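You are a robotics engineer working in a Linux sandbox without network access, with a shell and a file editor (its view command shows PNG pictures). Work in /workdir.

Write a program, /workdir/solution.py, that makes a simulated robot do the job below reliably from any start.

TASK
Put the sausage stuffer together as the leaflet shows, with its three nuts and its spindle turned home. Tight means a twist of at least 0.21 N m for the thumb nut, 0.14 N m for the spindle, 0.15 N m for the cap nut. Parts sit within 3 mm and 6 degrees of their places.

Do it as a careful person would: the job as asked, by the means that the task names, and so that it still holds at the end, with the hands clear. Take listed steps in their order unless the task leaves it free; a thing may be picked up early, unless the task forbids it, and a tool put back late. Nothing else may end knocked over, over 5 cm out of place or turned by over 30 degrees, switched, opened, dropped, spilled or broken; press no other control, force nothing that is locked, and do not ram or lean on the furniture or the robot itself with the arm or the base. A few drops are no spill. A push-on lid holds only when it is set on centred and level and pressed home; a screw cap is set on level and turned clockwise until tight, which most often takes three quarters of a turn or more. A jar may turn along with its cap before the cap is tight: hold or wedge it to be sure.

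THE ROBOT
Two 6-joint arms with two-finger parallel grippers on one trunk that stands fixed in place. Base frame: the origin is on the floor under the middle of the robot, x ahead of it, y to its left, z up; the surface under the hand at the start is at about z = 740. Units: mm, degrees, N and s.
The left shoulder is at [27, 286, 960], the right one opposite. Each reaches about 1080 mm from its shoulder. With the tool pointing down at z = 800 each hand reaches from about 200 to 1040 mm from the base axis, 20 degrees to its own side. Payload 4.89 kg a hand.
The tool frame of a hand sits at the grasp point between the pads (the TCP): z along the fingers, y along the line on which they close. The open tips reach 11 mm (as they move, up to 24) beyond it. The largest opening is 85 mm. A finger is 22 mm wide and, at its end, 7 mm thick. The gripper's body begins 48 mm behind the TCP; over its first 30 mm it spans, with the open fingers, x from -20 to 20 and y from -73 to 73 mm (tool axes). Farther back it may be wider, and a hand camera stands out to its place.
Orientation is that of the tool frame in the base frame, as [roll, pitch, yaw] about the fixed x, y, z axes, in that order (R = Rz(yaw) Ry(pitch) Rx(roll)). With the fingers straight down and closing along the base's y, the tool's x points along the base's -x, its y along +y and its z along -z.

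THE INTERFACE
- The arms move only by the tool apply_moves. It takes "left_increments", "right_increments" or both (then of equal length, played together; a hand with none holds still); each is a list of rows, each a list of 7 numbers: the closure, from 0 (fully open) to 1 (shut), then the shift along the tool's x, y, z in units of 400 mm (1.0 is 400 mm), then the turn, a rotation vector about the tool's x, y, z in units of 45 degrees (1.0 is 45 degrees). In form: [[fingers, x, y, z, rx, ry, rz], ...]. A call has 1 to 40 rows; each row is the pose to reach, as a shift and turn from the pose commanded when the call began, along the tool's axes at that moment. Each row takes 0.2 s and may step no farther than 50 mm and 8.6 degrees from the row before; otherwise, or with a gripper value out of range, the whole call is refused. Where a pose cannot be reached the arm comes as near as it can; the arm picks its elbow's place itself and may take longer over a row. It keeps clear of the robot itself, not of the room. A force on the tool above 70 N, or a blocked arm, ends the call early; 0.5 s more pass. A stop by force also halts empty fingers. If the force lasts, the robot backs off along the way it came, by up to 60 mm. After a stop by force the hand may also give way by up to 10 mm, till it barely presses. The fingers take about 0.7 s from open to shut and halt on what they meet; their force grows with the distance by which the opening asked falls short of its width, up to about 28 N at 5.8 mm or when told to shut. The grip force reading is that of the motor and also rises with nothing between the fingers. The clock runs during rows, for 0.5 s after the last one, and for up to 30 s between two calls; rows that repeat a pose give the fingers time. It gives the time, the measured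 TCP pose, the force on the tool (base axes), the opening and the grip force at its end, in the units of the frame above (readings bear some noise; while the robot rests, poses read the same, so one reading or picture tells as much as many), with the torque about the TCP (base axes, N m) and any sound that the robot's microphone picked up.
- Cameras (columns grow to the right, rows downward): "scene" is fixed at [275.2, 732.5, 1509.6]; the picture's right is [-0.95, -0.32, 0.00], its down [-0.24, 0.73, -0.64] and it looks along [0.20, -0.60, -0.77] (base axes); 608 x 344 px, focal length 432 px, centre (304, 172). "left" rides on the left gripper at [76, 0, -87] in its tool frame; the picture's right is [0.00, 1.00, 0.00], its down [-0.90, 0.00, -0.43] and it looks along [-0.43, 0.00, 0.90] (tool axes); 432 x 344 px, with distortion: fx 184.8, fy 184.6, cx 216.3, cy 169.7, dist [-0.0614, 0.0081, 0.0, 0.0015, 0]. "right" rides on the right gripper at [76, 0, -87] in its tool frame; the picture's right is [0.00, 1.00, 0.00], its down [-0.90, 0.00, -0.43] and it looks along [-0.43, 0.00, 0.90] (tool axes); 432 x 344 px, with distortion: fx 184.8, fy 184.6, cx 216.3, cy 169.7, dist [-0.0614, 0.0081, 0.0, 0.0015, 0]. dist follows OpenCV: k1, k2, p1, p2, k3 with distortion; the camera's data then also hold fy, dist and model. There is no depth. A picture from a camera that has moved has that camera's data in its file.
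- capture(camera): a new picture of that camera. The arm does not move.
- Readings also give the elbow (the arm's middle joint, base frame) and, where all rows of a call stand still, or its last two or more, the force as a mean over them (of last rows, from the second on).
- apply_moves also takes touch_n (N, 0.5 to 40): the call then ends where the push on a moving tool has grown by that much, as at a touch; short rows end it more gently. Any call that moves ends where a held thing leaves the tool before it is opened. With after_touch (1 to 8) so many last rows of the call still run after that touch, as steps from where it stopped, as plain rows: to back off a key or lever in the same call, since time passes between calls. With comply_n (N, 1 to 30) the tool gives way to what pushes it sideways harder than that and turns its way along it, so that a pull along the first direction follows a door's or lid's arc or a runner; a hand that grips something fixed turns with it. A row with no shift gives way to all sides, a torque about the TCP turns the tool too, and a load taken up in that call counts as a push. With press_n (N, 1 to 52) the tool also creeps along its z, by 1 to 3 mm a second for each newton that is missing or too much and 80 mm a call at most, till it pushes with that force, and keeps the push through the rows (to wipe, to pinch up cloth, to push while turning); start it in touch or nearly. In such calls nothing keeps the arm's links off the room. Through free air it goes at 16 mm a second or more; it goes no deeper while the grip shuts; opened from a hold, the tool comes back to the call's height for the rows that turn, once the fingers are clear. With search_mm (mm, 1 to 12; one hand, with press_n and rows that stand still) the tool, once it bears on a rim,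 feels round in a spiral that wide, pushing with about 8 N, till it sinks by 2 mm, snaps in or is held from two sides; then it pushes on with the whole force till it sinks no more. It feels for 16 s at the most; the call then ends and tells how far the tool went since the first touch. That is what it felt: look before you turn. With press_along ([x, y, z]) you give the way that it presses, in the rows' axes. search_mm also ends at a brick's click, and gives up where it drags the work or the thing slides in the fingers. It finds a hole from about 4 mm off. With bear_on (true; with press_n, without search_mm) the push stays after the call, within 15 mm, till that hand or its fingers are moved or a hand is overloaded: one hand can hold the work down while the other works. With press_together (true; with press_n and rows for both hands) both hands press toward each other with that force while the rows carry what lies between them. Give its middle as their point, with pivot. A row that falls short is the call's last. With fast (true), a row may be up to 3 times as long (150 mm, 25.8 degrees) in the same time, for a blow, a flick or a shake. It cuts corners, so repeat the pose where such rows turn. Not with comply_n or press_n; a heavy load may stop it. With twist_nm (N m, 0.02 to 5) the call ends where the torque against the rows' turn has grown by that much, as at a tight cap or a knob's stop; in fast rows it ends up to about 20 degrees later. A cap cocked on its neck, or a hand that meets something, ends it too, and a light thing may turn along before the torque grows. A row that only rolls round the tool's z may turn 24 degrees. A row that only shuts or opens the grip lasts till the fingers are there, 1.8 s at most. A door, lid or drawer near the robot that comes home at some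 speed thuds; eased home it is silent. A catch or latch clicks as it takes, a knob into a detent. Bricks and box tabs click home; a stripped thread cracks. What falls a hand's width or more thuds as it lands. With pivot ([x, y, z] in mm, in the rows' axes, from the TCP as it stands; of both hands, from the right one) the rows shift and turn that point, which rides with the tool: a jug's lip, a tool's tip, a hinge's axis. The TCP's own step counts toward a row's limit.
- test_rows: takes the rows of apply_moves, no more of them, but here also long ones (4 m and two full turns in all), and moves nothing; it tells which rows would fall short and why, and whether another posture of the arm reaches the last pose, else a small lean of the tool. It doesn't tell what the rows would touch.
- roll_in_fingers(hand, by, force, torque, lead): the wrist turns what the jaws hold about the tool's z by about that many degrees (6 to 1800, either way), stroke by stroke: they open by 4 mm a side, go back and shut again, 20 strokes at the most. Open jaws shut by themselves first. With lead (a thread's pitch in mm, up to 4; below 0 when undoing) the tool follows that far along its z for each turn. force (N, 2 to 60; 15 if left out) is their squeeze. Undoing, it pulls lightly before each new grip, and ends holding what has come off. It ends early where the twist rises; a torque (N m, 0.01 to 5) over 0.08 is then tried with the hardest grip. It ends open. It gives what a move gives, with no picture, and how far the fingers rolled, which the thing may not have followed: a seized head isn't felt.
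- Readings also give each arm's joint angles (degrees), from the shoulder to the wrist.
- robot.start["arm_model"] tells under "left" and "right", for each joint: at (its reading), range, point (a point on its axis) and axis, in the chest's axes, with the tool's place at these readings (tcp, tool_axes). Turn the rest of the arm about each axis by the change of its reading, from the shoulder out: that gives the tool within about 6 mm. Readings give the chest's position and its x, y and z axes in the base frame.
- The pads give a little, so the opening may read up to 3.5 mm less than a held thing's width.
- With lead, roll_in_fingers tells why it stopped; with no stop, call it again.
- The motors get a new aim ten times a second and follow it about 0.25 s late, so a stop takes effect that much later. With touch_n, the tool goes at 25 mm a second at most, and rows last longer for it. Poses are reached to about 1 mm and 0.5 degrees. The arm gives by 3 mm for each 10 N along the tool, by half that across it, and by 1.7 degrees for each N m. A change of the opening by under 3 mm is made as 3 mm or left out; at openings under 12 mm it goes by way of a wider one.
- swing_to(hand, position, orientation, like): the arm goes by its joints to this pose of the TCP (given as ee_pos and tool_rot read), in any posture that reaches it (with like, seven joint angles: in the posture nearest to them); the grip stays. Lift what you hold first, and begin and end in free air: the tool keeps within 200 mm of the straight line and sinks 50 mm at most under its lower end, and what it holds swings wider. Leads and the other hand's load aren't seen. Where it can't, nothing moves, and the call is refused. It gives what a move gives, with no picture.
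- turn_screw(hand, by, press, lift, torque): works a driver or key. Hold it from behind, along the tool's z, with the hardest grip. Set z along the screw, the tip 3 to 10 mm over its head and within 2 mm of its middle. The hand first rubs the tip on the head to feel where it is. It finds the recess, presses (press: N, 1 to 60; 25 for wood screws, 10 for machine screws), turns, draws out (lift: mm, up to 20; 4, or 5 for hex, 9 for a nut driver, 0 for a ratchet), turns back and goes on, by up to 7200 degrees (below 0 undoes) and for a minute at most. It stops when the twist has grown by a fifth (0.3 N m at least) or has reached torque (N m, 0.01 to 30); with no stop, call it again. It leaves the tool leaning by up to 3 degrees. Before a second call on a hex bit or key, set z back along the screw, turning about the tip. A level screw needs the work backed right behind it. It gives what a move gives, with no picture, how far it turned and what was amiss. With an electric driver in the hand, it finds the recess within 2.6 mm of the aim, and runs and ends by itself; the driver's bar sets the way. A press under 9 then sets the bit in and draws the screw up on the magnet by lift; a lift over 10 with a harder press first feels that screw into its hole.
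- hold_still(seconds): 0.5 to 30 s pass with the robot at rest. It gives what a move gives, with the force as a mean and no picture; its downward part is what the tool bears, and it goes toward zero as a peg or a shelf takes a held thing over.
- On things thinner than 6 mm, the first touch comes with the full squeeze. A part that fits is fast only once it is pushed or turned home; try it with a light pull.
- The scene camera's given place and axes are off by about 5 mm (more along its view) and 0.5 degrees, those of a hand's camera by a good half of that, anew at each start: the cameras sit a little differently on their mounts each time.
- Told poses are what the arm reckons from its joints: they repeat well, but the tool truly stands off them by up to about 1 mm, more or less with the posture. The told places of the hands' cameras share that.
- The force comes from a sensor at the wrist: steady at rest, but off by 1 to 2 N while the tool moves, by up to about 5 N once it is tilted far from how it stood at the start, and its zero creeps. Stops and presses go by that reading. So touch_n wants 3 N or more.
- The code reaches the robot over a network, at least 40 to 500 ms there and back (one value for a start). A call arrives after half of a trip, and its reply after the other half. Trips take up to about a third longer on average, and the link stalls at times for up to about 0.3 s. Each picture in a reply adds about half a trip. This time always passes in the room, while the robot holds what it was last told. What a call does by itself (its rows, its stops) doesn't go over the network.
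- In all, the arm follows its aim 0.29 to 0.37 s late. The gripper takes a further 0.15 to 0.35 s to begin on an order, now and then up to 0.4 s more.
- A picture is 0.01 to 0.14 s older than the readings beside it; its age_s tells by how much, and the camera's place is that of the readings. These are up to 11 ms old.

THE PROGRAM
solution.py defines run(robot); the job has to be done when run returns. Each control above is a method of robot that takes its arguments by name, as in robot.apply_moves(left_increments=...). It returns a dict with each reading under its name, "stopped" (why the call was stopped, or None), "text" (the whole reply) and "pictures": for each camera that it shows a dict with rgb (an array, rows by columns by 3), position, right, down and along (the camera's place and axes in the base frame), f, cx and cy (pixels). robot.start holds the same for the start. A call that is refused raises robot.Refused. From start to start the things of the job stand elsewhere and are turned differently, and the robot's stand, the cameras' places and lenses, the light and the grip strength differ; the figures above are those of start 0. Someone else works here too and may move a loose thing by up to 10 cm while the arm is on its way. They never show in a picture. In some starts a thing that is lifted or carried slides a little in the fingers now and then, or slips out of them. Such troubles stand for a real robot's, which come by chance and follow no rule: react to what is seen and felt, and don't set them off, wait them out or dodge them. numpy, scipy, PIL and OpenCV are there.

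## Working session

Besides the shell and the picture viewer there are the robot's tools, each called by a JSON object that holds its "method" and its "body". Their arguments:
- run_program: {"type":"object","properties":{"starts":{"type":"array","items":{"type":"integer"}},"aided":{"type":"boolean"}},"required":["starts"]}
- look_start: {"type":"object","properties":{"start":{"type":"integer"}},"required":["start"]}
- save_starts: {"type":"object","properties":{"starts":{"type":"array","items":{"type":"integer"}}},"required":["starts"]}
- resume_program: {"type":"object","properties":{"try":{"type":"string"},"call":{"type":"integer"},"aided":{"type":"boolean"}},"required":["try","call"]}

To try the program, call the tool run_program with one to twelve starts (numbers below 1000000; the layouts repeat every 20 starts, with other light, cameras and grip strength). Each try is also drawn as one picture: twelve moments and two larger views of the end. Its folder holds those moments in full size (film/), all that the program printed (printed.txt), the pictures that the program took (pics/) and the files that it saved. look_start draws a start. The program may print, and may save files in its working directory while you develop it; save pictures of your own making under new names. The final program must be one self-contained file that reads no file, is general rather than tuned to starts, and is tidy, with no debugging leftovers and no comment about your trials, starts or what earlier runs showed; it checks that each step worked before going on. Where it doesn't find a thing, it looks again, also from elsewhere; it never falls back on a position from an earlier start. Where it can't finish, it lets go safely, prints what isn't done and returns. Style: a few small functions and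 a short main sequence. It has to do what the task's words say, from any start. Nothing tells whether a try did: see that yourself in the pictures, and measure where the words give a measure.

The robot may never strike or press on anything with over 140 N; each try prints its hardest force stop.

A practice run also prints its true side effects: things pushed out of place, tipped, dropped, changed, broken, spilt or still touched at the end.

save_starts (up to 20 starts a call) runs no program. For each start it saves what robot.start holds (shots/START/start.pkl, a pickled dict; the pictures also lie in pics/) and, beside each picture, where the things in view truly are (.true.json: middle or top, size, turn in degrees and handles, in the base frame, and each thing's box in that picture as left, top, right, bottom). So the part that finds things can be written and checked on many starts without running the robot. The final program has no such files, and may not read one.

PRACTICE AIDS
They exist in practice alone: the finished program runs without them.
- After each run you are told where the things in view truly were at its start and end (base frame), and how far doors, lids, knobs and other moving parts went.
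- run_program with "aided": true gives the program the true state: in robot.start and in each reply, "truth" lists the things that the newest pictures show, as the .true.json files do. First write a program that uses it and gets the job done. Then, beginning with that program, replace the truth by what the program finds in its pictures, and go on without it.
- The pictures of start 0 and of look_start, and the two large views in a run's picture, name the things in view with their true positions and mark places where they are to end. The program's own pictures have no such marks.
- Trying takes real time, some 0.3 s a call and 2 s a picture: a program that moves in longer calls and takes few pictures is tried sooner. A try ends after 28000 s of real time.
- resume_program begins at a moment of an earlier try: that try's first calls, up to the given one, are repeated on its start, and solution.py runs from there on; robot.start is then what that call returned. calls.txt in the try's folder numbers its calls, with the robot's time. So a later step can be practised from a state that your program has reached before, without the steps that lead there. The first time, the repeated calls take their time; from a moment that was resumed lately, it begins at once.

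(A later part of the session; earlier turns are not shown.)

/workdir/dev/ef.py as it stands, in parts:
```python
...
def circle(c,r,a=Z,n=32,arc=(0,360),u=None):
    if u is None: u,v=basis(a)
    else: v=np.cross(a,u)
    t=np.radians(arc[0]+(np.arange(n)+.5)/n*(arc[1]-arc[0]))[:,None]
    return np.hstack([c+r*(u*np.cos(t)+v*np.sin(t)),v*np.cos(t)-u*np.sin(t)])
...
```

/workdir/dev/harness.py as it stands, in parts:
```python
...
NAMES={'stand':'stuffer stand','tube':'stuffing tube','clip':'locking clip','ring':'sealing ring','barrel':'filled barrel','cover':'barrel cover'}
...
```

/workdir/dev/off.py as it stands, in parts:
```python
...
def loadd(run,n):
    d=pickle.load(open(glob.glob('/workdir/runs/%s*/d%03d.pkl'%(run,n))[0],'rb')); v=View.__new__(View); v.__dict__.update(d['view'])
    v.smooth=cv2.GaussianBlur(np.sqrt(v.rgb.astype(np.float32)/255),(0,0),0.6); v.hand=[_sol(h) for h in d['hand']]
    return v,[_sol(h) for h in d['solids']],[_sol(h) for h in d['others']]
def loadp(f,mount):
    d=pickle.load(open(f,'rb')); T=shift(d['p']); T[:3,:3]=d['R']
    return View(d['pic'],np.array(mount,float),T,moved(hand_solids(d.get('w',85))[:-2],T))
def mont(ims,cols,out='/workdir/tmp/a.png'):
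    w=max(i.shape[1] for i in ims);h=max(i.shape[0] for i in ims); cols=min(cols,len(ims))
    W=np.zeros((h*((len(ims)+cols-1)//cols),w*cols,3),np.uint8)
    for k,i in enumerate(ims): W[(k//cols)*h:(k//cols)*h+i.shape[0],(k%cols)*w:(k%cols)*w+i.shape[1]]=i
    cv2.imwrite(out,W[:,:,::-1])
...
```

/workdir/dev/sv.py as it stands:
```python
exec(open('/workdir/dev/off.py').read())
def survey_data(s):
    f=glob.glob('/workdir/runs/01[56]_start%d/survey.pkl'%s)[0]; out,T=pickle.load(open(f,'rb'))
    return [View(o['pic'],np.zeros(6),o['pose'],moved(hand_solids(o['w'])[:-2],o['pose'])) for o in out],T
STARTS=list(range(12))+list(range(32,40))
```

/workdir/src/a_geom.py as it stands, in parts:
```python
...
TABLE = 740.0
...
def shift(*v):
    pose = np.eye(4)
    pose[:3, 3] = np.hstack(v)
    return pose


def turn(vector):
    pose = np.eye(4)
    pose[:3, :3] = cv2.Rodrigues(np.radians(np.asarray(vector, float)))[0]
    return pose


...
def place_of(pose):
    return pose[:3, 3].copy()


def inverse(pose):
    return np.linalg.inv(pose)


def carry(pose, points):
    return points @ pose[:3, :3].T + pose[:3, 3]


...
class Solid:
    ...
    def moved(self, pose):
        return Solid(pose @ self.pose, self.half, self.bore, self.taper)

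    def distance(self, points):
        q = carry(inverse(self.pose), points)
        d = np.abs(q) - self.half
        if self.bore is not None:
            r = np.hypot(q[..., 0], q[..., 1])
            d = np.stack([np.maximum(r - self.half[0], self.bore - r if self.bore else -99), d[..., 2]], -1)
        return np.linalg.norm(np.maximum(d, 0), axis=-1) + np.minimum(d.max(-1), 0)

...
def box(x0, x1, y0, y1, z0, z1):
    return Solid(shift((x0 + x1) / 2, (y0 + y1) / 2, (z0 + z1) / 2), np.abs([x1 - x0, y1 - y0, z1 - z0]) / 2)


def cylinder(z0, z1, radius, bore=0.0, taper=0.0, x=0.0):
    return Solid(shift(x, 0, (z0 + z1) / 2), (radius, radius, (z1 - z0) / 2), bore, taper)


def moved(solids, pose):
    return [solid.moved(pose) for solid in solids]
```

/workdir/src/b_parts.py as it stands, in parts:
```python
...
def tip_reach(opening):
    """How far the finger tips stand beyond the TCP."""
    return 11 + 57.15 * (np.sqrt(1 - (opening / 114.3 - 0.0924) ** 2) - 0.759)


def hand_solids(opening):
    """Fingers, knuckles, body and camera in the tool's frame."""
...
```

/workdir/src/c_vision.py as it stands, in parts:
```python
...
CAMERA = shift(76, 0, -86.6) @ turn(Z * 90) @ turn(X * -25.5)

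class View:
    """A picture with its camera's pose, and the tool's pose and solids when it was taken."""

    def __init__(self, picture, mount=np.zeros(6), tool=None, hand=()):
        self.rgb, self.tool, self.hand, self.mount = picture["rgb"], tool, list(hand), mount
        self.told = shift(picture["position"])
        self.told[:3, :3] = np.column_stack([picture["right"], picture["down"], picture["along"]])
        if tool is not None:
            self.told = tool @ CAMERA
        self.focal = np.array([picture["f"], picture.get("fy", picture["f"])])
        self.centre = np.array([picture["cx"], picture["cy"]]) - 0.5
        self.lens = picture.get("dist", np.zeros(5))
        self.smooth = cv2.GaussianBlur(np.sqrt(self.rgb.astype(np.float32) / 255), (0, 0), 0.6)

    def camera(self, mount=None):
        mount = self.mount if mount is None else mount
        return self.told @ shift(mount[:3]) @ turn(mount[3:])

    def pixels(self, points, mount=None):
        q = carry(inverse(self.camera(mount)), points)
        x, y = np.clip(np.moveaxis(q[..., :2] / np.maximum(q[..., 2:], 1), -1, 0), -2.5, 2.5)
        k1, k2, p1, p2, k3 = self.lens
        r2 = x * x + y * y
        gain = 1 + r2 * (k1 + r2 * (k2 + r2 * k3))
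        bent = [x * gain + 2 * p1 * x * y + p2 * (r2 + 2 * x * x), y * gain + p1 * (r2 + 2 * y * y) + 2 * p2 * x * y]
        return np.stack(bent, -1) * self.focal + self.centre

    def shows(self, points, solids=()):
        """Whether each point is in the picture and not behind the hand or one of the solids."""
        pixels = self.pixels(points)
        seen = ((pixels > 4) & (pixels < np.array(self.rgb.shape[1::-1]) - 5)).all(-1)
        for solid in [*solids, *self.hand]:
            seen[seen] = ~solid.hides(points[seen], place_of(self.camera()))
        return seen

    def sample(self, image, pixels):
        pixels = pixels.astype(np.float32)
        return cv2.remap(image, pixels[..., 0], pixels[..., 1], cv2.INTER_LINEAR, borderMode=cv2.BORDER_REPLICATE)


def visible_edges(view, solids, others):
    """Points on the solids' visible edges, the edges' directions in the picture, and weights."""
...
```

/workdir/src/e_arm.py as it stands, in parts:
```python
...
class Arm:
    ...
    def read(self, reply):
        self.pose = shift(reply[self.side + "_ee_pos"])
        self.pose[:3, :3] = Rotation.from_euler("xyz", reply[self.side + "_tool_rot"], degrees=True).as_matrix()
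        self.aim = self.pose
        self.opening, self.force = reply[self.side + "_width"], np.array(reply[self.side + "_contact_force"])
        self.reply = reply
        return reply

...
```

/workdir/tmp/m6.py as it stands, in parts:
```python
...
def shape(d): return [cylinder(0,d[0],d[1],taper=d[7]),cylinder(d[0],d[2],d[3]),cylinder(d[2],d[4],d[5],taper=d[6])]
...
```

View /workdir/tmp/a.png

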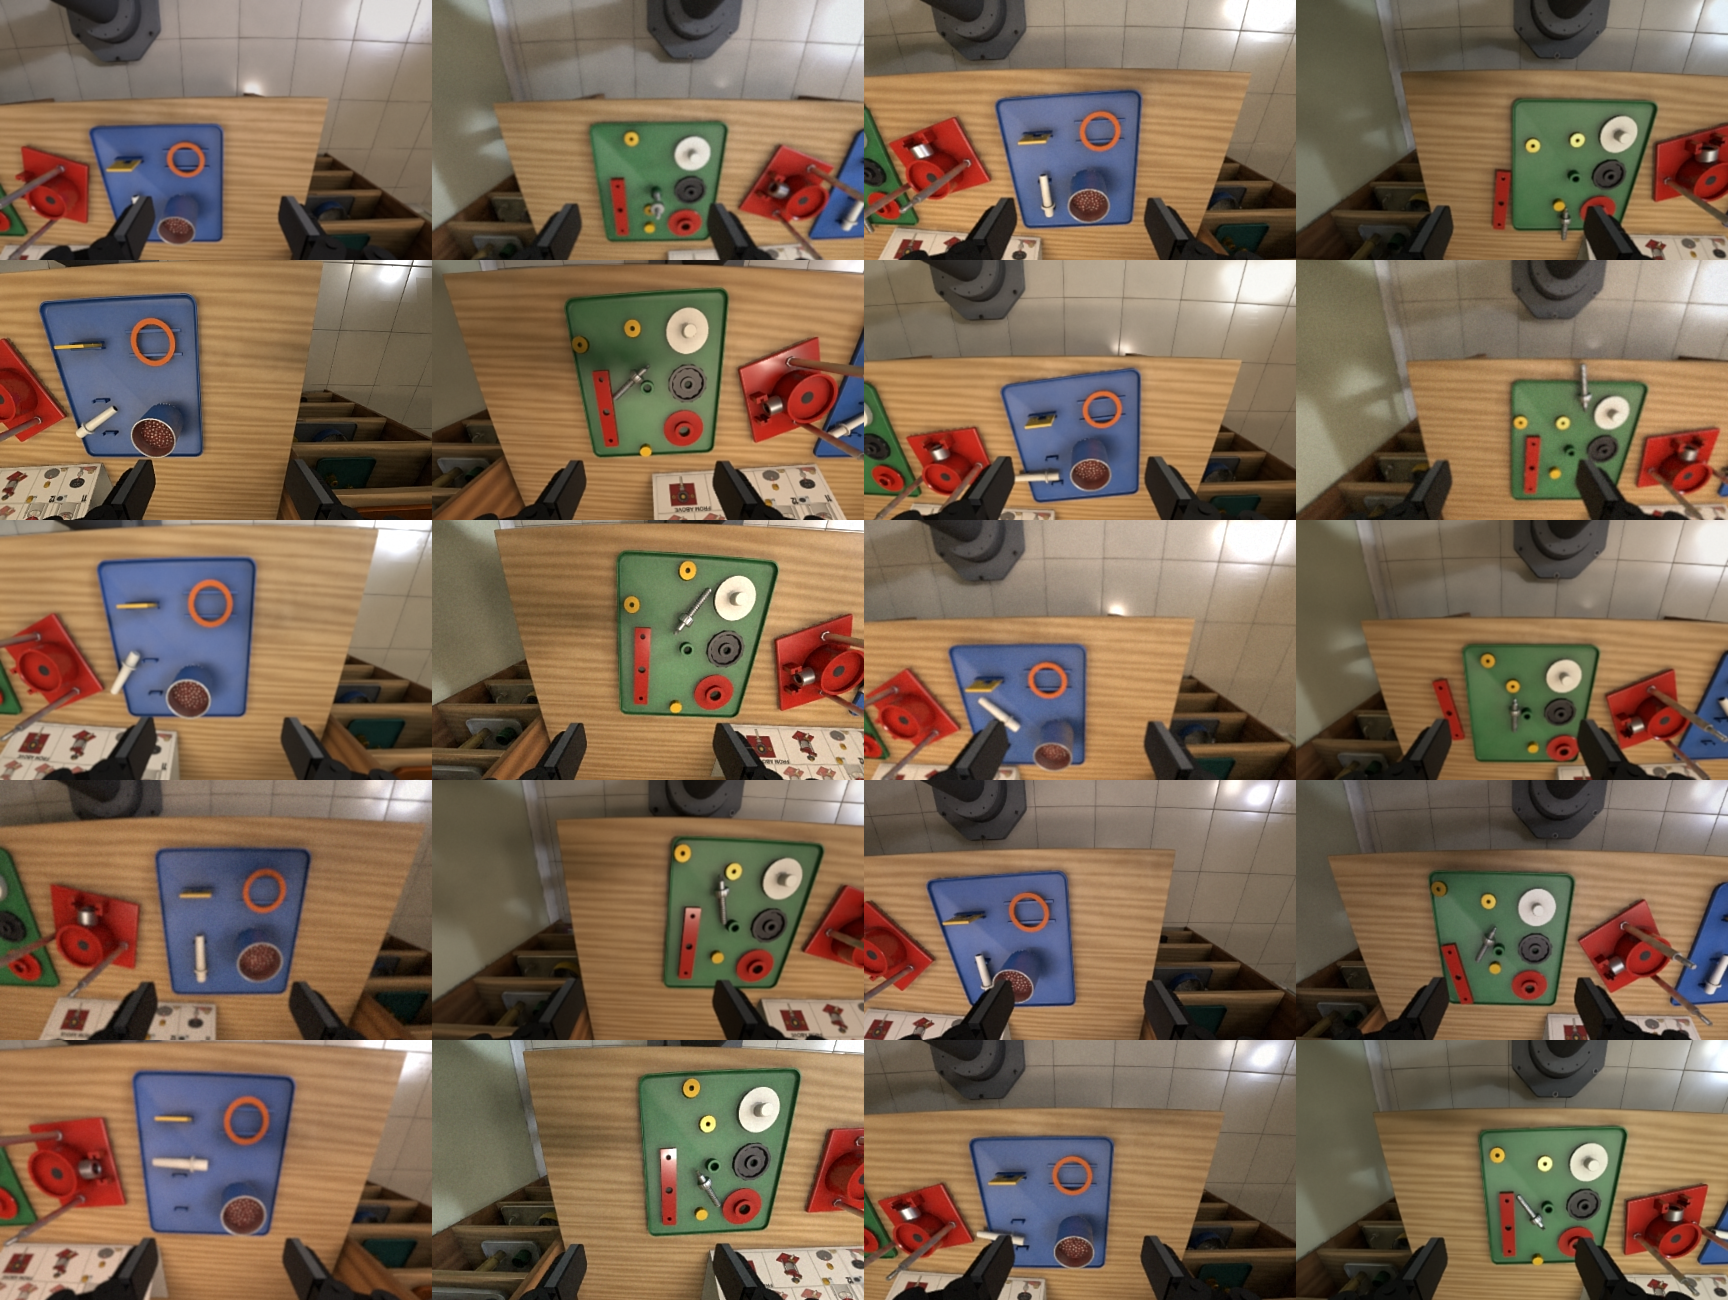

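```bash
cd /workdir && cat > tmp/cs.py <<'P'
exec(open('/workdir/dev/sv.py').read())
pts={'stuffer stand':[(-70,-60,751),(70,-60,751),(60,60,751),(-60,60,751)],'sealing ring':[(35,0,757),(0,35,757),(-35,0,757),(0,-35,757)],'piston':[(25,0,758),(0,25,758),(-25,0,758),(0,-25,758)],
'barrel cover':[(32,0,754),(0,32,754),(-32,0,754),(0,-32,754)],'yoke':[(35,0,759),(-35,0,759)],'hand grip':[(22,0,752),(0,22,752),(-22,0,752),(0,-22,752)],'stuffing tube':[(0,0,760),(0,20,760),(0,-20,760)],
'locking clip':[(0,0,800),(10,0,800)],'thumb nut':[(9,0,757),(-9,0,757),(0,9,757)],'cap nut':[(0,0,761),(5,0,761)],'spindle':[(0,0,756)],'filled barrel':[(0,0,826),(15,0,826),(-15,0,826)],'barrel tray':[(0,0,744),(-140,0,744),(140,0,744),(0,-120,744)],'spindle tray':[(0,-120,744),(0,120,744)]}
D={}
for s in STARTS:
    V,T=survey_data(s)
    for n,P in pts.items():
        for t in T.get(n,[]):
            p=carry(shift(*t['centre'][:2],0)@turn(Z*t['yaw']),np.array(P,float))
            for v in V:
                k=v.shows(p)&(np.linalg.norm(p[:,:2]-v.camera()[:2,3],axis=1)<260)
                if k.any(): D.setdefault(n,[]).extend(v.sample(cv2.blur(v.rgb,(2,2)),v.pixels(p[k])[None])[0])
    t=T['spindle tray'][0]; p=np.array([[t['centre'][0]+a,t['centre'][1]-240,740] for a in (-80,-40,0,40,80)])
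    for v in V[4:6]: D.setdefault('table',[]).extend(v.sample(v.rgb,v.pixels(p)[None])[0])
for n,c in D.items():
    h=cv2.cvtColor(np.array(c,np.float32)[None]/255,cv2.COLOR_RGB2HSV)[0]; h[:,0]=(h[:,0]+60)%360-60
    print('%-14s'%n,len(c),*[np.percentile(h[:,i],[3,15,50,85,97]).round(2) for i in range(3)])
P
python3 tmp/cs.py; python3 - <<'P'
exec(open('/workdir/dev/off.py').read())
def hs(opening):
    tip, pad = tip_reach(opening), opening / 2
    return [solid for s in (-1, 1) for solid in (
        box(-11, 11, s * pad, s * (pad + 7), tip - 11, tip), box(-11, 11, s * pad, s * (pad + 13), tip - 38, tip - 11),
        box(-17, 17, s * (pad + 1.5), s * (pad + 31), -48, tip - 40))] + [
        box(-20, 20, -45 - pad * 0.66, 45 + pad * 0.66, -78, -48), cylinder(-230,-78,40), box(-52,-30,-15,15,-110,-78), box(-22,22,-22,22,-26,0).moved(CAMERA)]
ims=[]
for n,w in ((1,85),(2,85),(3,19.5)):
    v,S,_=loadd('010',n); T=S[0].pose@inverse(hand_solids(85 if n<3 else 20)[0].pose)
    im=cv2.resize(v.rgb,None,fx=4,fy=4,interpolation=cv2.INTER_CUBIC); im=np.clip(255*(im/255.)**0.6,0,255).astype(np.uint8)
    pts,_,wt=visible_edges(v,moved(hs(w),T),())
    uv=(v.pixels(pts)+.5)*4-.5
    for p in uv: cv2.circle(im,(int(p[0]),int(p[1])),1,(0,255,255),-1)
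    c=(uv.min(0)+uv.max(0))/2; x=int(c[0]); y=int(c[1]); ims.append(im[max(y-430,0):y+430,x-310:x+310][::-1,::-1])
mont(ims,3)
P
```

```text
stuffer stand  249 [ 2.3   3.61  5.14  9.43 29.43] [0.06 0.46 0.74 0.82 0.87] [0.44 0.59 0.7  0.87 1.  ]
sealing ring   236 [-2.99 15.79 18.72 19.73 20.27] [0.32 0.64 0.72 0.75 0.78] [0.46 0.62 0.74 0.83 0.92]
piston         258 [24.39 28.8  34.19 45.   57.97] [0.06 0.1  0.16 0.24 0.29] [0.6  0.74 0.85 1.   1.  ]
barrel cover   213 [ 2.85  3.95  5.07  6.41 19.43] [0.15 0.57 0.79 0.85 0.88] [0.47 0.6  0.7  0.81 1.  ]
yoke           90 [3.24 4.24 4.98 5.79 6.99] [0.49 0.74 0.83 0.86 0.88] [0.48 0.58 0.64 0.75 0.86]
hand grip      293 [-12.    17.14  26.25  33.33  42.86] [0.06 0.09 0.19 0.22 0.33] [0.14 0.19 0.31 0.4  0.47]
stuffing tube  178 [25.71 27.69 34.1  36.88 47.57] [0.09 0.15 0.2  0.23 0.26] [0.53 0.73 0.87 0.97 1.  ]
locking clip   132 [ 30.62  35.34  38.78  40.47 240.3 ] [0.1  0.45 0.55 0.67 0.7 ] [0.38 0.53 0.75 0.85 0.9 ]
thumb nut      303 [36.73 38.15 40.48 48.49 59.51] [0.38 0.58 0.75 0.81 0.86] [0.31 0.37 0.6  0.93 1.  ]
cap nut        96 [38.5  39.2  40.73 43.47 44.85] [0.57 0.68 0.78 0.87 0.9 ] [0.59 0.73 0.87 0.99 1.  ]
spindle        67 [ 21.4   29.8   40.    75.86 136.16] [0.04 0.1  0.18 0.28 0.34] [0.22 0.28 0.4  0.64 0.82]
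filled barrel  161 [ 6.38  8.14 10.91 13.75 15.  ] [0.38 0.43 0.51 0.58 0.64] [0.27 0.33 0.4  0.49 0.55]
barrel tray    255 [-26.08  22.93 222.86 227.98 236.61] [0.1  0.22 0.39 0.49 0.6 ] [0.25 0.35 0.49 0.59 0.7 ]
spindle tray   106 [ 40.32  90.52 105.12 120.   127.21] [0.19 0.27 0.34 0.46 0.52] [0.24 0.3  0.45 0.55 0.63]
table          200 [28.67 29.6  31.05 33.05 35.41] [0.44 0.47 0.52 0.56 0.6 ] [0.41 0.49 0.58 0.67 0.73]
```

View /workdir/tmp/a.png

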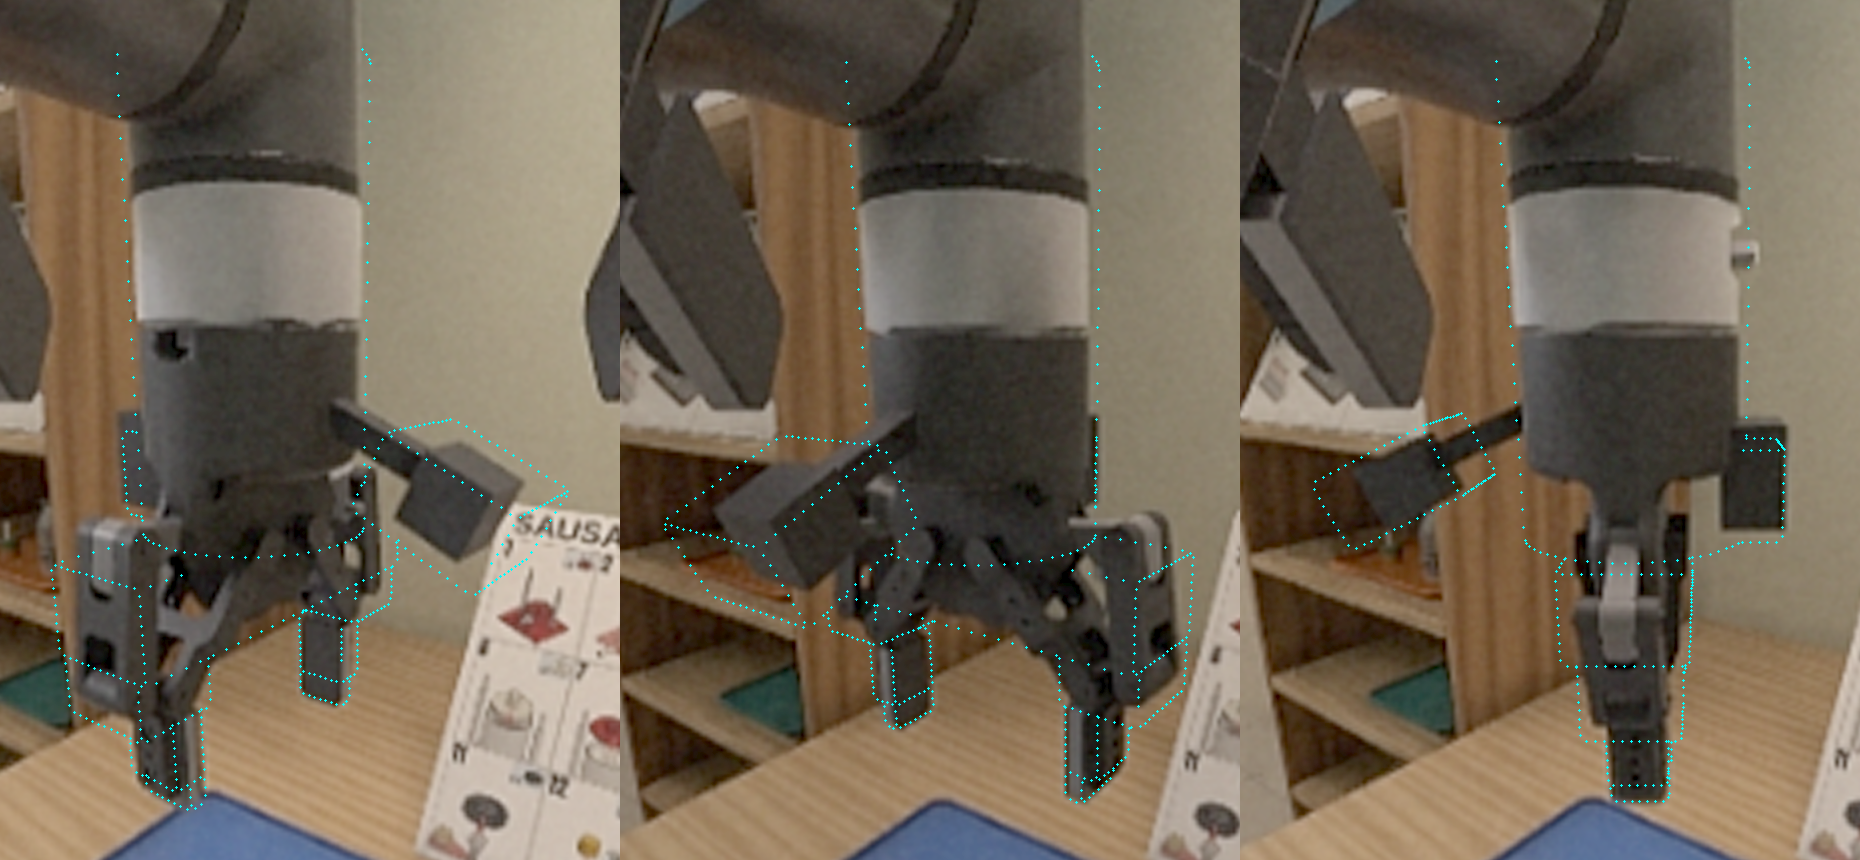

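```bash
cd /workdir && cat > tmp/tr.py <<'P'
exec(open('/workdir/dev/off.py').read())
mL=[-2.58,0.56,-0.14,-0.33,0.11,0.12]; mR=[-0.18,-0.9,6.37,0.2,0.35,0.16]
RIM=[box(s*155,s*160,-140,140,0,12) for s in(-1,1)]+[box(-160,160,s*135,s*140,0,12) for s in (-1,1)]
blue=shift(581,440,740); green=shift(570,-157,740)@turn(Z*-5)
BF=[box(-92,-78,-65+s*20,-65+s*30,4,16) for s in(-1,1)]+[box(-85+s*20-2,-85+s*20+2,15,105,4,12) for s in(-1,1)]+[box(53+s*30-3,53+s*30+3,-80,-48,4,22) for s in (-1,1)]
GF=[cylinder(4,22,12,8.5).moved(shift(0,-5,0))]
ims=[]
for n in ('clip_side','ring_side','tube_side','tube_top','spindle_side','yoke_side'):
    left=n[:4] in('clip','ring','tube')
    v=loadp('/workdir/runs/005_start19/%s.pkl'%n,mL if left else mR)
    im=cv2.resize(v.rgb,None,fx=3,fy=3,interpolation=cv2.INTER_CUBIC); im=np.clip(255*(im/255.)**0.7,0,255).astype(np.uint8)
    pts,_,wt=visible_edges(v,moved(RIM+(BF if left else GF),blue if left else green),())
    for p in (v.pixels(pts)+.5)*3-.5: cv2.circle(im,(int(p[0]),int(p[1])),1,(255,255,0),-1)
    ims.append(im[200:800,200:1100])
mont(ims,2)
P
python3 tmp/tr.py
```

```text
(no output)
```

View /workdir/tmp/a.png

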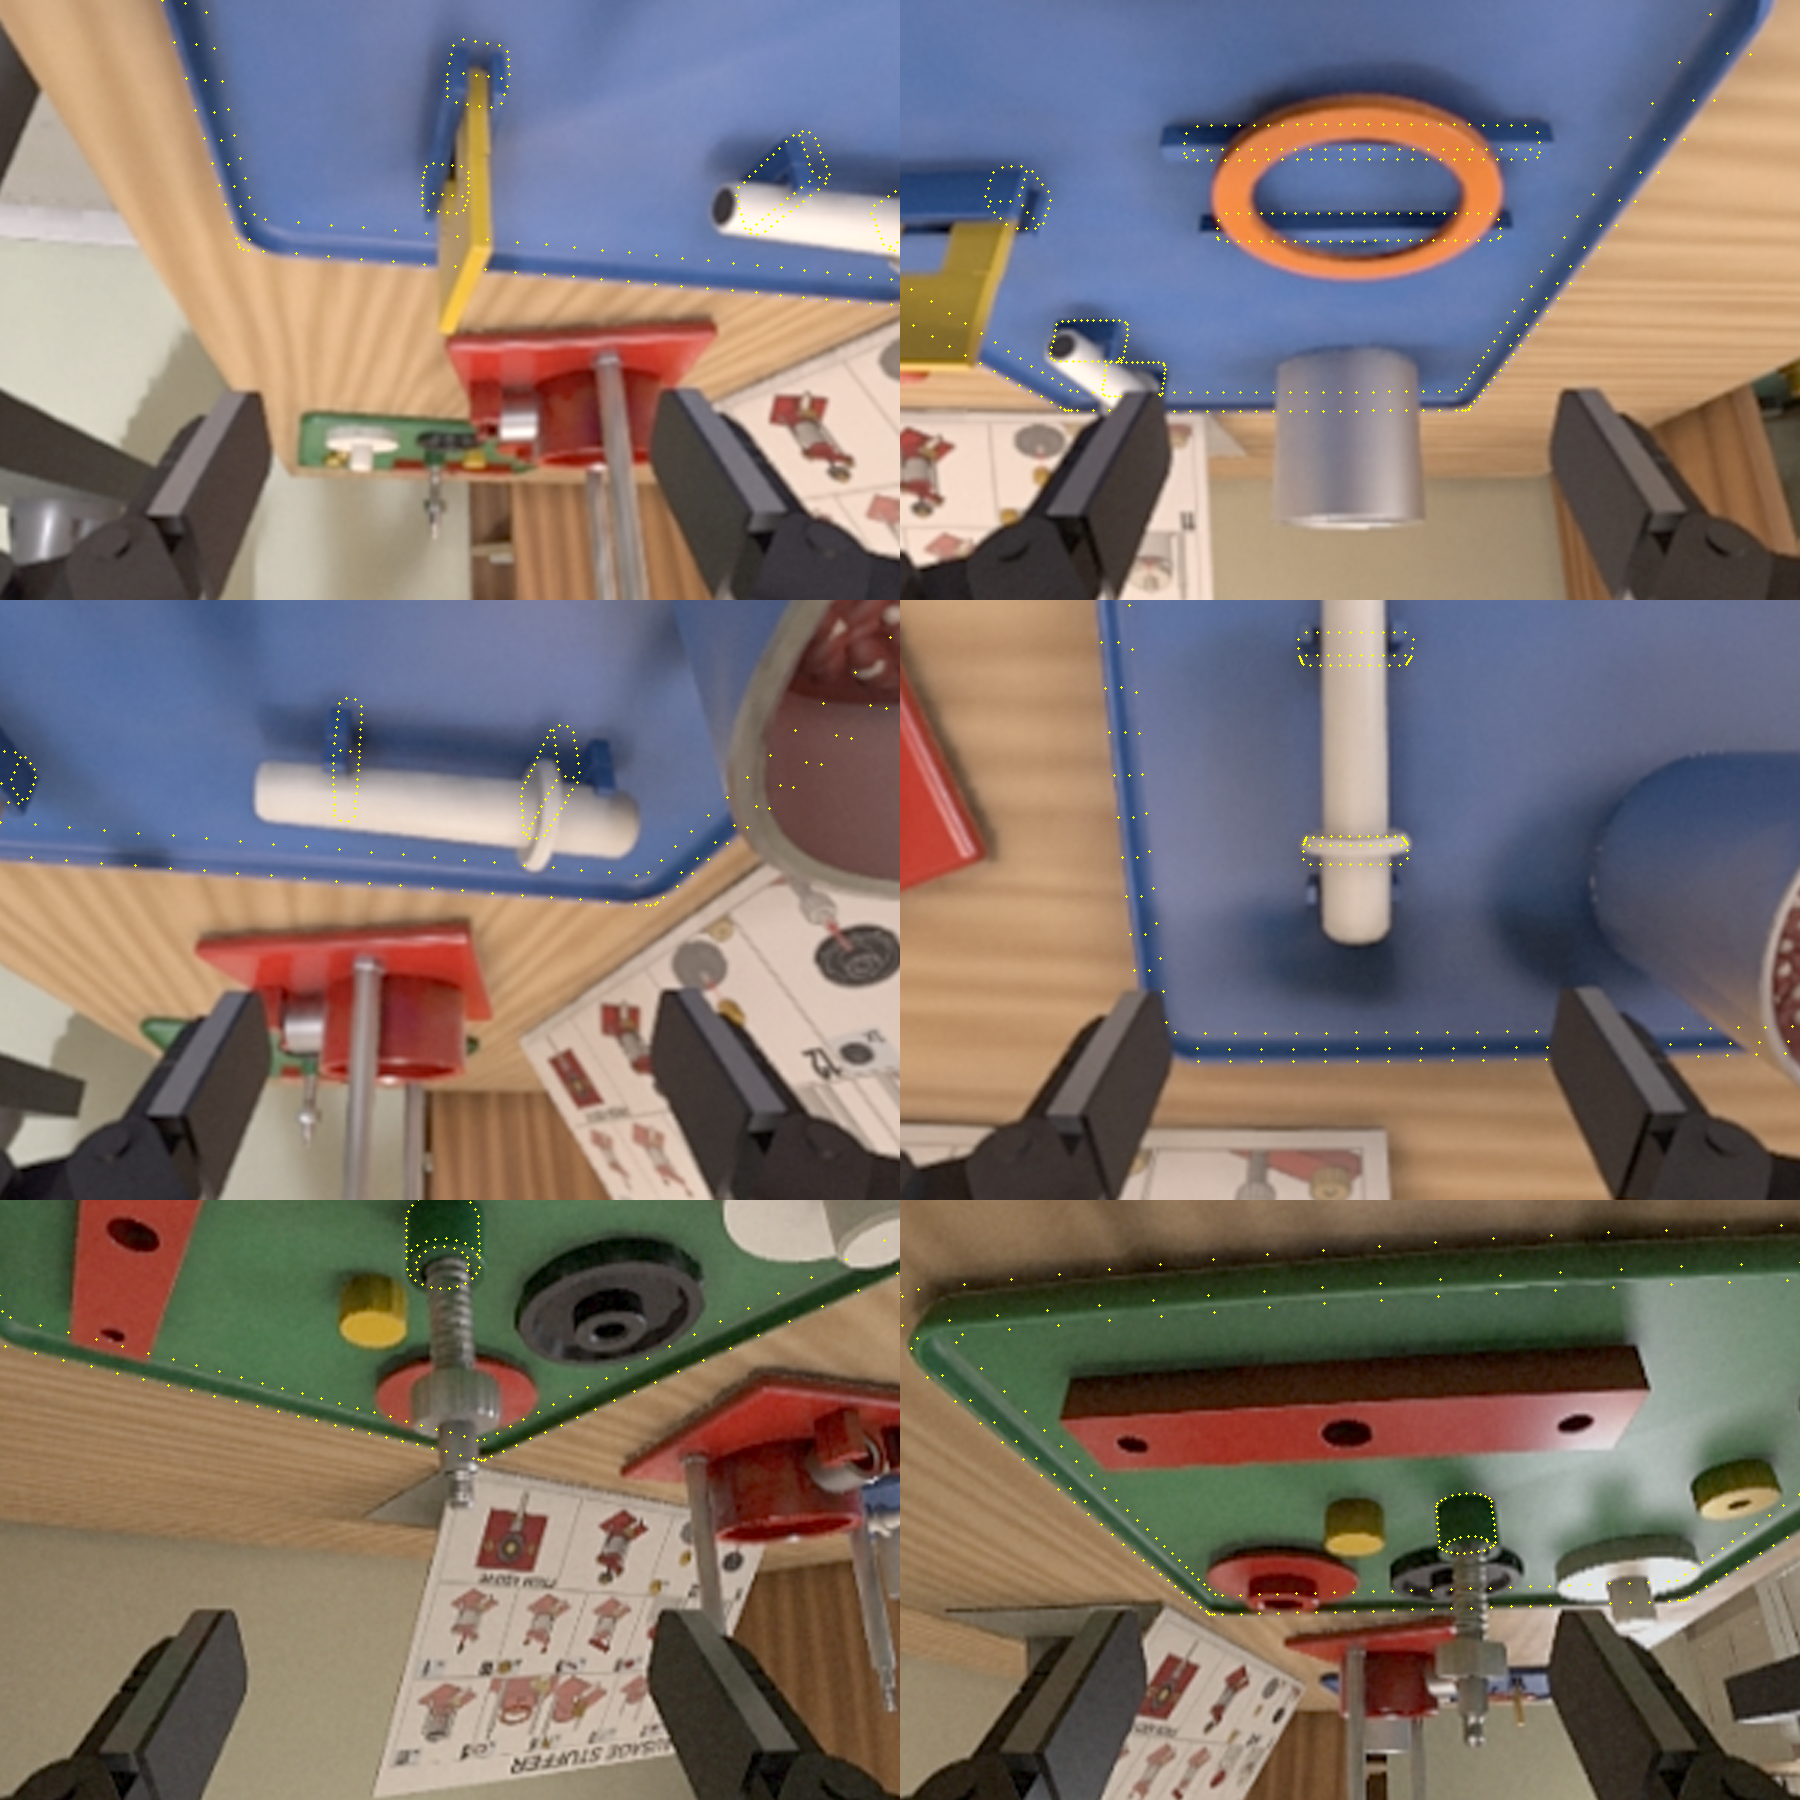

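```bash
cd /workdir && cat > src/b_parts.py <<'E'
# ---------------------------------------------------------------- the parts
# The stand's frame: origin on the table under the barrel, x toward a rod, the outlet along -y.
# Each part's frame: z along the way it is put on, origin at the end that goes first.

ROD = 66.0
OUTLET = shift(0, -68, 32) @ turn(X * 90)
TRAY_SOLIDS = [box(-160, 160, -140, 140, 0, 4)] + [
    solid for s in (-1, 1) for solid in (box(s * 156, s * 160, -140, 140, 0, 14), box(-160, 160, s * 136, s * 140, 0, 14))]
SHAPES = {
    "stand": [box(-89.7, 89.7, -94.7, 59.7, 3, 11), cylinder(11, 52, 46), cylinder(52, 62.5, 46, 40.8),
              cylinder(51, 52, 11.5), cylinder(-23, 0, 17.1, 11.8).moved(OUTLET)]
    + [solid for s in (-1, 1) for solid in (
        cylinder(11, 158, 6.5, x=s * ROD), cylinder(158, 186, 3.7, x=s * ROD),
        box(s * 20, s * 32, -73.6, -66, 11, 41), box(s * 20, s * 32, -87, -79.3, 11, 41))],
    "tube": [cylinder(0.5, 25.7, 10.3), cylinder(25.7, 29, 16), cylinder(29, 105.7, 8.86, taper=-0.75), cylinder(106.4, 106.5, 5.8)],
    "clip": [box(-25.5, 25.5, -2.5, 2.5, 30, 58), box(-25.5, -11, -2.5, 2.5, 0, 30), box(11, 25.5, -2.5, 2.5, 0, 30)],
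    "ring": [cylinder(0, 5, 39.8, 29.8)],
    "barrel": [cylinder(0, 85, 39.8, 37.3), cylinder(1, 55, 37.4)],
    "piston": [cylinder(0, 14, 36.5), cylinder(14, 38, 9.8)],
    "cover": [cylinder(0, 6, 36.5, 12), cylinder(6, 10, 42.8, 12), cylinder(10, 21.5, 19.6, 12)],
    "yoke": [box(-82, 82, -15, 15, 0, 16), cylinder(15.9, 16, 7.4)] + [cylinder(15.9, 16, 4.4, x=s * ROD) for s in (-1, 1)],
    "thumb nut": [cylinder(0, 13, 14.3, 4.1)],
    "spindle": [cylinder(0, 58, 6.4), cylinder(58, 72, 13.5), cylinder(72, 87, 5.8), cylinder(87, 98, 3.7)],
    "hand grip": [cylinder(0, 11, 36.3, 30), cylinder(0, 5, 30.1, 13.4), cylinder(0, 16, 13.5, 7.6)],
    "cap nut": [cylinder(0, 17, 12.9)],
    "blue tray": TRAY_SOLIDS + [box(-92, -78, -95, -35, 4, 18), box(-108, -104, 10, 110, 4, 12), box(-66, -62, 10, 110, 4, 12),
                                box(20, 26, -79, -49, 4, 25), box(92, 98, -79, -49, 4, 25)],
    "green tray": TRAY_SOLIDS + [cylinder(4, 24, 12, 8.5).moved(shift(0, -5, 0))],
    "leaflet": [box(-96, 96, -210, 210, 0, 2), box(0, 4, -210, 210, 0, 296).moved(shift(-96, 0, 0) @ turn(Y * 27))],
}


def lying(height, middle):
    return shift(0, 0, height) @ turn(Y * 90) @ shift(0, 0, -middle)


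# Hue, saturation and brightness: the usual value of each and how far it strays.
COLOURS = {
    "red": (5, 7, 0.8, 0.25, 0.6, 0.6), "orange": (18.5, 5, 0.73, 0.13, 0.75, 0.4), "yellow": (44, 8, 0.78, 0.2, 0.7, 0.5),
    "white": (35, 999, 0.15, 0.14, 0.9, 0.35), "black": (30, 999, 0.17, 0.15, 0.25, 0.2), "steel": (35, 60, 0.15, 0.15, 0.5, 0.4),
    "meat": (11, 7, 0.5, 0.15, 0.4, 0.2), "blue": (225, 30, 0.45, 0.3, 0.5, 0.5), "green": (110, 30, 0.4, 0.25, 0.45, 0.5),
}

# Each thing's colour, and the ways it may rest: pose over the table, height of its clearest outline,
# and the turn about the vertical after which it looks the same.
ON_TRAY = shift(0, 0, 4)
LOOKS = {
    "stand": ("red", [(np.eye(4), 10.5, 360)]),
    "tube": ("white", [(lying(20, 53), 20, 360)]),
    "clip": ("yellow", [(ON_TRAY, 61, 180)]),
    "ring": ("orange", [(shift(0, 0, 12), 16.5, 0)]),
    "barrel": ("meat", [(ON_TRAY, 58, 0)]),
    "piston": ("white", [(ON_TRAY, 17, 0)]),
    "cover": ("red", [(ON_TRAY, 13, 0)]),
    "yoke": ("red", [(shift(0, 0, 3), 17, 180)]),
    "thumb nut": ("yellow", [(ON_TRAY, 16, 0)]),
    "spindle": ("steel", [(lying(17, 49), 17, 360), (ON_TRAY, 75, 0)]),
    "hand grip": ("black", [(ON_TRAY, 8.5, 0)]),
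    "cap nut": ("yellow", [(ON_TRAY, 20, 0)]),
    "blue tray": ("blue", [(np.eye(4), 3, 180)]),
    "green tray": ("green", [(np.eye(4), 3, 180)]),
    "leaflet": ("white", [(np.eye(4), 1, 180)]),
}


def tip_reach(opening):
    """How far the finger tips stand beyond the TCP."""
    return 11 + 57.15 * (np.sqrt(1 - (opening / 114.3 - 0.0924) ** 2) - 0.759)


def hand_solids(opening):
    """Fingers, knuckles, body and, last, the camera, in the tool's frame."""
    tip, pad = tip_reach(opening), opening / 2
    return [solid for s in (-1, 1) for solid in (
        box(-11, 11, s * pad, s * (pad + 7), tip - 11, tip), box(-11, 11, s * pad, s * (pad + 13), tip - 38, tip - 11),
        box(-17, 17, s * (pad + 1.5), s * (pad + 31), -48, tip - 40))] + [
        box(-20, 20, -45 - pad * 0.66, 45 + pad * 0.66, -96, -48), cylinder(-240, -96, 40),
        box(-54, -30, -16, 16, -116, -80), box(38, 98, -20, 20, -125, -80)]


E
cat > src/d_spot.py <<'E'
# ---------------------------------------------------------------- finding things on the table

WORK_AREA = np.array([[140.0, -560.0], [980.0, 780.0]])


def likeness(rgb, colour):
    """How much each pixel looks like the colour, from 0 to 1."""
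    usual, stray = np.reshape(COLOURS[colour], (3, 2)).T
    off = cv2.cvtColor(cv2.GaussianBlur(rgb.astype(np.float32) / 255, (0, 0), 0.6), cv2.COLOR_RGB2HSV) - usual
    off[..., 0] = (off[..., 0] + 180) % 360 - 180
    return (1 / (1 + (off / stray) ** 4)).prod(-1).astype(np.float32)


def edge_field(image):
    """The edges of a picture as vectors at twice their angle, so that light or dark doesn't count."""
    image = cv2.GaussianBlur(image, (0, 0), 0.8)
    gx, gy = (np.atleast_3d(cv2.Sobel(image, cv2.CV_32F, *order)) / 8 for order in ((1, 0), (0, 1)))
    field = np.dstack([(gx * gx - gy * gy).sum(2), 2 * (gx * gy).sum(2)])
    return field / (np.linalg.norm(field, axis=2, keepdims=True) + 0.02 ** 2)


def plane(xs, ys, z):
    return np.dstack([*np.meshgrid(xs, ys), np.full((len(ys), len(xs)), z)])


def from_above(views, grid, colour):
    """The views laid together on a level grid: maps of the edges and of the colour."""
    maps, weights = 0, 1e-9
    for view in views:
        pixels = view.pixels(grid)
        weight = view.sample(view.free, pixels) * (300 / np.linalg.norm(grid - place_of(view.camera()), axis=-1)) ** 4
        layers = np.dstack([edge_field(view.sample(view.smooth, pixels)), view.sample(likeness(view.rgb, colour), pixels)])
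        maps, weights = maps + layers * weight[..., None], weights + weight[..., None]
    return (maps / weights).astype(np.float32)


def match(maps, solids, grid):
    """How well the solids' section on the grid agrees with the maps, for each place in them."""
    section = np.clip(0.5 - np.min([solid.distance(grid) for solid in solids], 0) / (grid[0, 1, 0] - grid[0, 0, 0]), 0, 1).astype(np.float32)
    edges = edge_field(section * 0.08)
    around = cv2.dilate(section, np.ones((7, 7))) - section
    colour = cv2.filter2D(maps[..., 2], -1, section / section.sum() - 0.7 * around / around.sum())
    outline = sum(cv2.filter2D(maps[..., k], -1, edges[..., k]) for k in (0, 1)) / np.linalg.norm(edges, axis=2).sum()
    return (np.maximum(colour, 0) + 0.1) * (np.maximum(outline, 0) + 0.15)


def spot(name, views, area=WORK_AREA, count=3):
    """Rough poses of a thing by its colour and its outline from above, each with its score, best first."""
    colour, rests = LOOKS[name]
    found = []
    for rest, level, period in rests:
        radius = max(np.linalg.norm(carry(rest, place_of(s.pose))[:2]) + s.half.max() * 1.2 for s in SHAPES[name])
        cell = max(radius / 28, 1.4)
        grid = plane(*(np.arange(low, high, cell) for low, high in area.T), TABLE + level)
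        maps = from_above(views, grid, colour)
        steps = np.arange(-(radius // cell) - 5, radius // cell + 6) * cell
        poses = [turn(Z * yaw) @ rest for yaw in np.arange(-90, period - 90 + 0.1, 5)]
        scores = np.array([match(maps, moved(SHAPES[name], pose), plane(steps, steps, level) + (place_of(pose) * 0)) for pose in poses])
        for _ in range(count):
            k, row, column = np.unravel_index(scores.argmax(), scores.shape)
            found.append((float(scores.max()), shift(grid[row, column, :2], TABLE) @ poses[k]))
            near = np.linalg.norm(grid - grid[row, column], axis=-1) < radius / 2
            scores[max(k - 8, 0):k + 9, near] = 0
    return sorted(found, key=lambda entry: -entry[0])[:count]


E
python3 - <<'P'
import re
p='/workdir/src/c_vision.py'; s=open(p).read()
s=s[:s.index('class View')]+'''class View:
    """A hand camera's picture, with the tool's pose and opening when it was taken."""

    def __init__(self, picture, mount, tool, opening):
        self.rgb, self.mount, self.tool = picture["rgb"], mount, tool
        self.hand = moved(hand_solids(opening)[:-2], tool)
        self.focal = np.array([picture["f"], picture["fy"]])
        self.centre = np.array([picture["cx"], picture["cy"]]) - 0.5
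        self.lens = picture["dist"]
        self.smooth = cv2.GaussianBlur(np.sqrt(self.rgb.astype(np.float32) / 255), (0, 0), 0.6)
        self.free = self.free_pixels()

    def camera(self, mount=None):
        mount = self.mount if mount is None else mount
        return self.tool @ CAMERA @ shift(mount[:3]) @ turn(mount[3:])

    def free_pixels(self):
        """A mask of the picture that is 0 on the hand and at the border."""
        free = np.zeros(self.rgb.shape[:2], np.float32)
        free[1:-1, 1:-1] = 1
        for solid in self.hand[:-1]:
            corners = carry(solid.pose, solid.half * (np.indices((2, 2, 2)).reshape(3, -1).T * 2 - 1))
            cv2.fillConvexPoly(free, cv2.convexHull(self.pixels(corners).astype(np.int32)), 0)
        return cv2.blur(cv2.erode(free, np.ones((11, 11))), (5, 5))

'''+s[s.index('    def pixels'):]
open(p,'w').write(s)
p='/workdir/dev/sv.py'; s=open(p).read()
s=s.replace("moved(hand_solids(o['w'])[:-2],o['pose'])","o['w']"); open(p,'w').write(s)
P
cat > tmp/sp.py <<'P'
exec(open('/workdir/dev/sv.py').read())
import time
TN={**NAMES,'blue tray':'barrel tray','green tray':'spindle tray','leaflet':'sausage stuffer leaflet'}
def one(s):
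    V,T=survey_data(s); out={}
    for n in (sys.argv[1].split(',') if len(sys.argv)>1 else LOOKS):
        left=n in('stand','tube','clip','ring','barrel','blue tray'); t0=time.time()
        F=spot(n,V if n=='leaflet' else V[:4] if left else V[4:],count=4); tr=T.get(TN.get(n,n))
        if not tr: continue
        row=[]
        for sc,p in F:
            c=carry(p,np.array({'stand':[0,-17.5,0],'tube':[0,0,53],'spindle':[0,0,49]}.get(n,[0,0,0]),float))
            row.append((sc,min(np.linalg.norm(c[:2]-t['centre'][:2]) for t in tr)))
        out[n]=(row,time.time()-t0)
    return out
import multiprocessing as mp
cv2.setNumThreads(1)
with mp.Pool(2) as P: R=P.map(one,STARTS)
for n in LOOKS:
    rows=[(s,r[n]) for s,r in zip(STARTS,R) if n in r]
    if not rows: continue
    good=[max([sc for sc,e in r if e<14]+[0]) for s,(r,t) in rows]; bad=[max([sc for sc,e in r if e>=14]+[0]) for s,(r,t) in rows]
    print('%-11s t=%.1f good %.2f/%.2f bad %.2f/%.2f minratio %.2f maxerr %.1f'%(n,np.mean([t for s,(r,t) in rows]),min(good),np.median(good),np.median(bad),max(bad),min(g/(b+1e-9) for g,b in zip(good,bad)),max(r[0][1] for s,(r,t) in rows)),[s for (s,_),g,b in zip(rows,good,bad) if g<=b])
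P
time OMP_NUM_THREADS=1 python3 tmp/sp.py
```

```text
stand       t=1.0 good 0.56/0.75 bad 0.00/0.44 minratio 1.69 maxerr 7.9 []
tube        t=3.7 good 0.43/0.66 bad 0.37/0.40 minratio 1.18 maxerr 8.5 []
clip        t=3.3 good 0.23/0.37 bad 0.19/0.32 minratio 1.36 maxerr 7.6 []
ring        t=0.6 good 0.68/0.83 bad 0.11/0.13 minratio 5.55 maxerr 8.2 []
barrel      t=0.5 good 0.00/0.36 bad 0.19/0.46 minratio 0.00 maxerr 18.5 [2, 5, 11, 38, 39]
piston      t=0.7 good 0.65/0.88 bad 0.21/0.25 minratio 2.76 maxerr 7.2 []
cover       t=0.6 good 0.54/0.83 bad 0.21/0.29 minratio 2.01 maxerr 7.8 []
yoke        t=0.9 good 0.71/0.94 bad 0.38/0.44 minratio 2.00 maxerr 5.4 []
thumb nut   t=0.9 good 0.52/0.72 bad 0.59/0.67 minratio 0.95 maxerr 115.8 [10, 34]
spindle     t=4.8 good 0.00/0.40 bad 0.33/0.50 minratio 0.00 maxerr 594.9 [1, 6, 8, 9, 34, 36]
hand grip   t=0.6 good 0.20/0.38 bad 0.13/0.15 minratio 1.89 maxerr 6.4 []
cap nut     t=0.8 good 0.52/0.78 bad 0.64/0.80 minratio 0.82 maxerr 273.1 [8, 9, 39]
blue tray   t=0.4 good 0.76/0.84 bad 0.18/0.48 minratio 1.67 maxerr 11.2 []
green tray  t=0.4 good 0.48/0.62 bad 0.17/0.41 minratio 1.69 maxerr 11.7 []
leaflet     t=0.5 good 0.00/0.21 bad 0.25/0.43 minratio 0.00 maxerr 176.4 [0, 3, 5, 6, 7, 10, 32, 33, 36, 37, 38, 39]
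real	3m36.215s
user	6m19.481s
sys	0m12.546s
```

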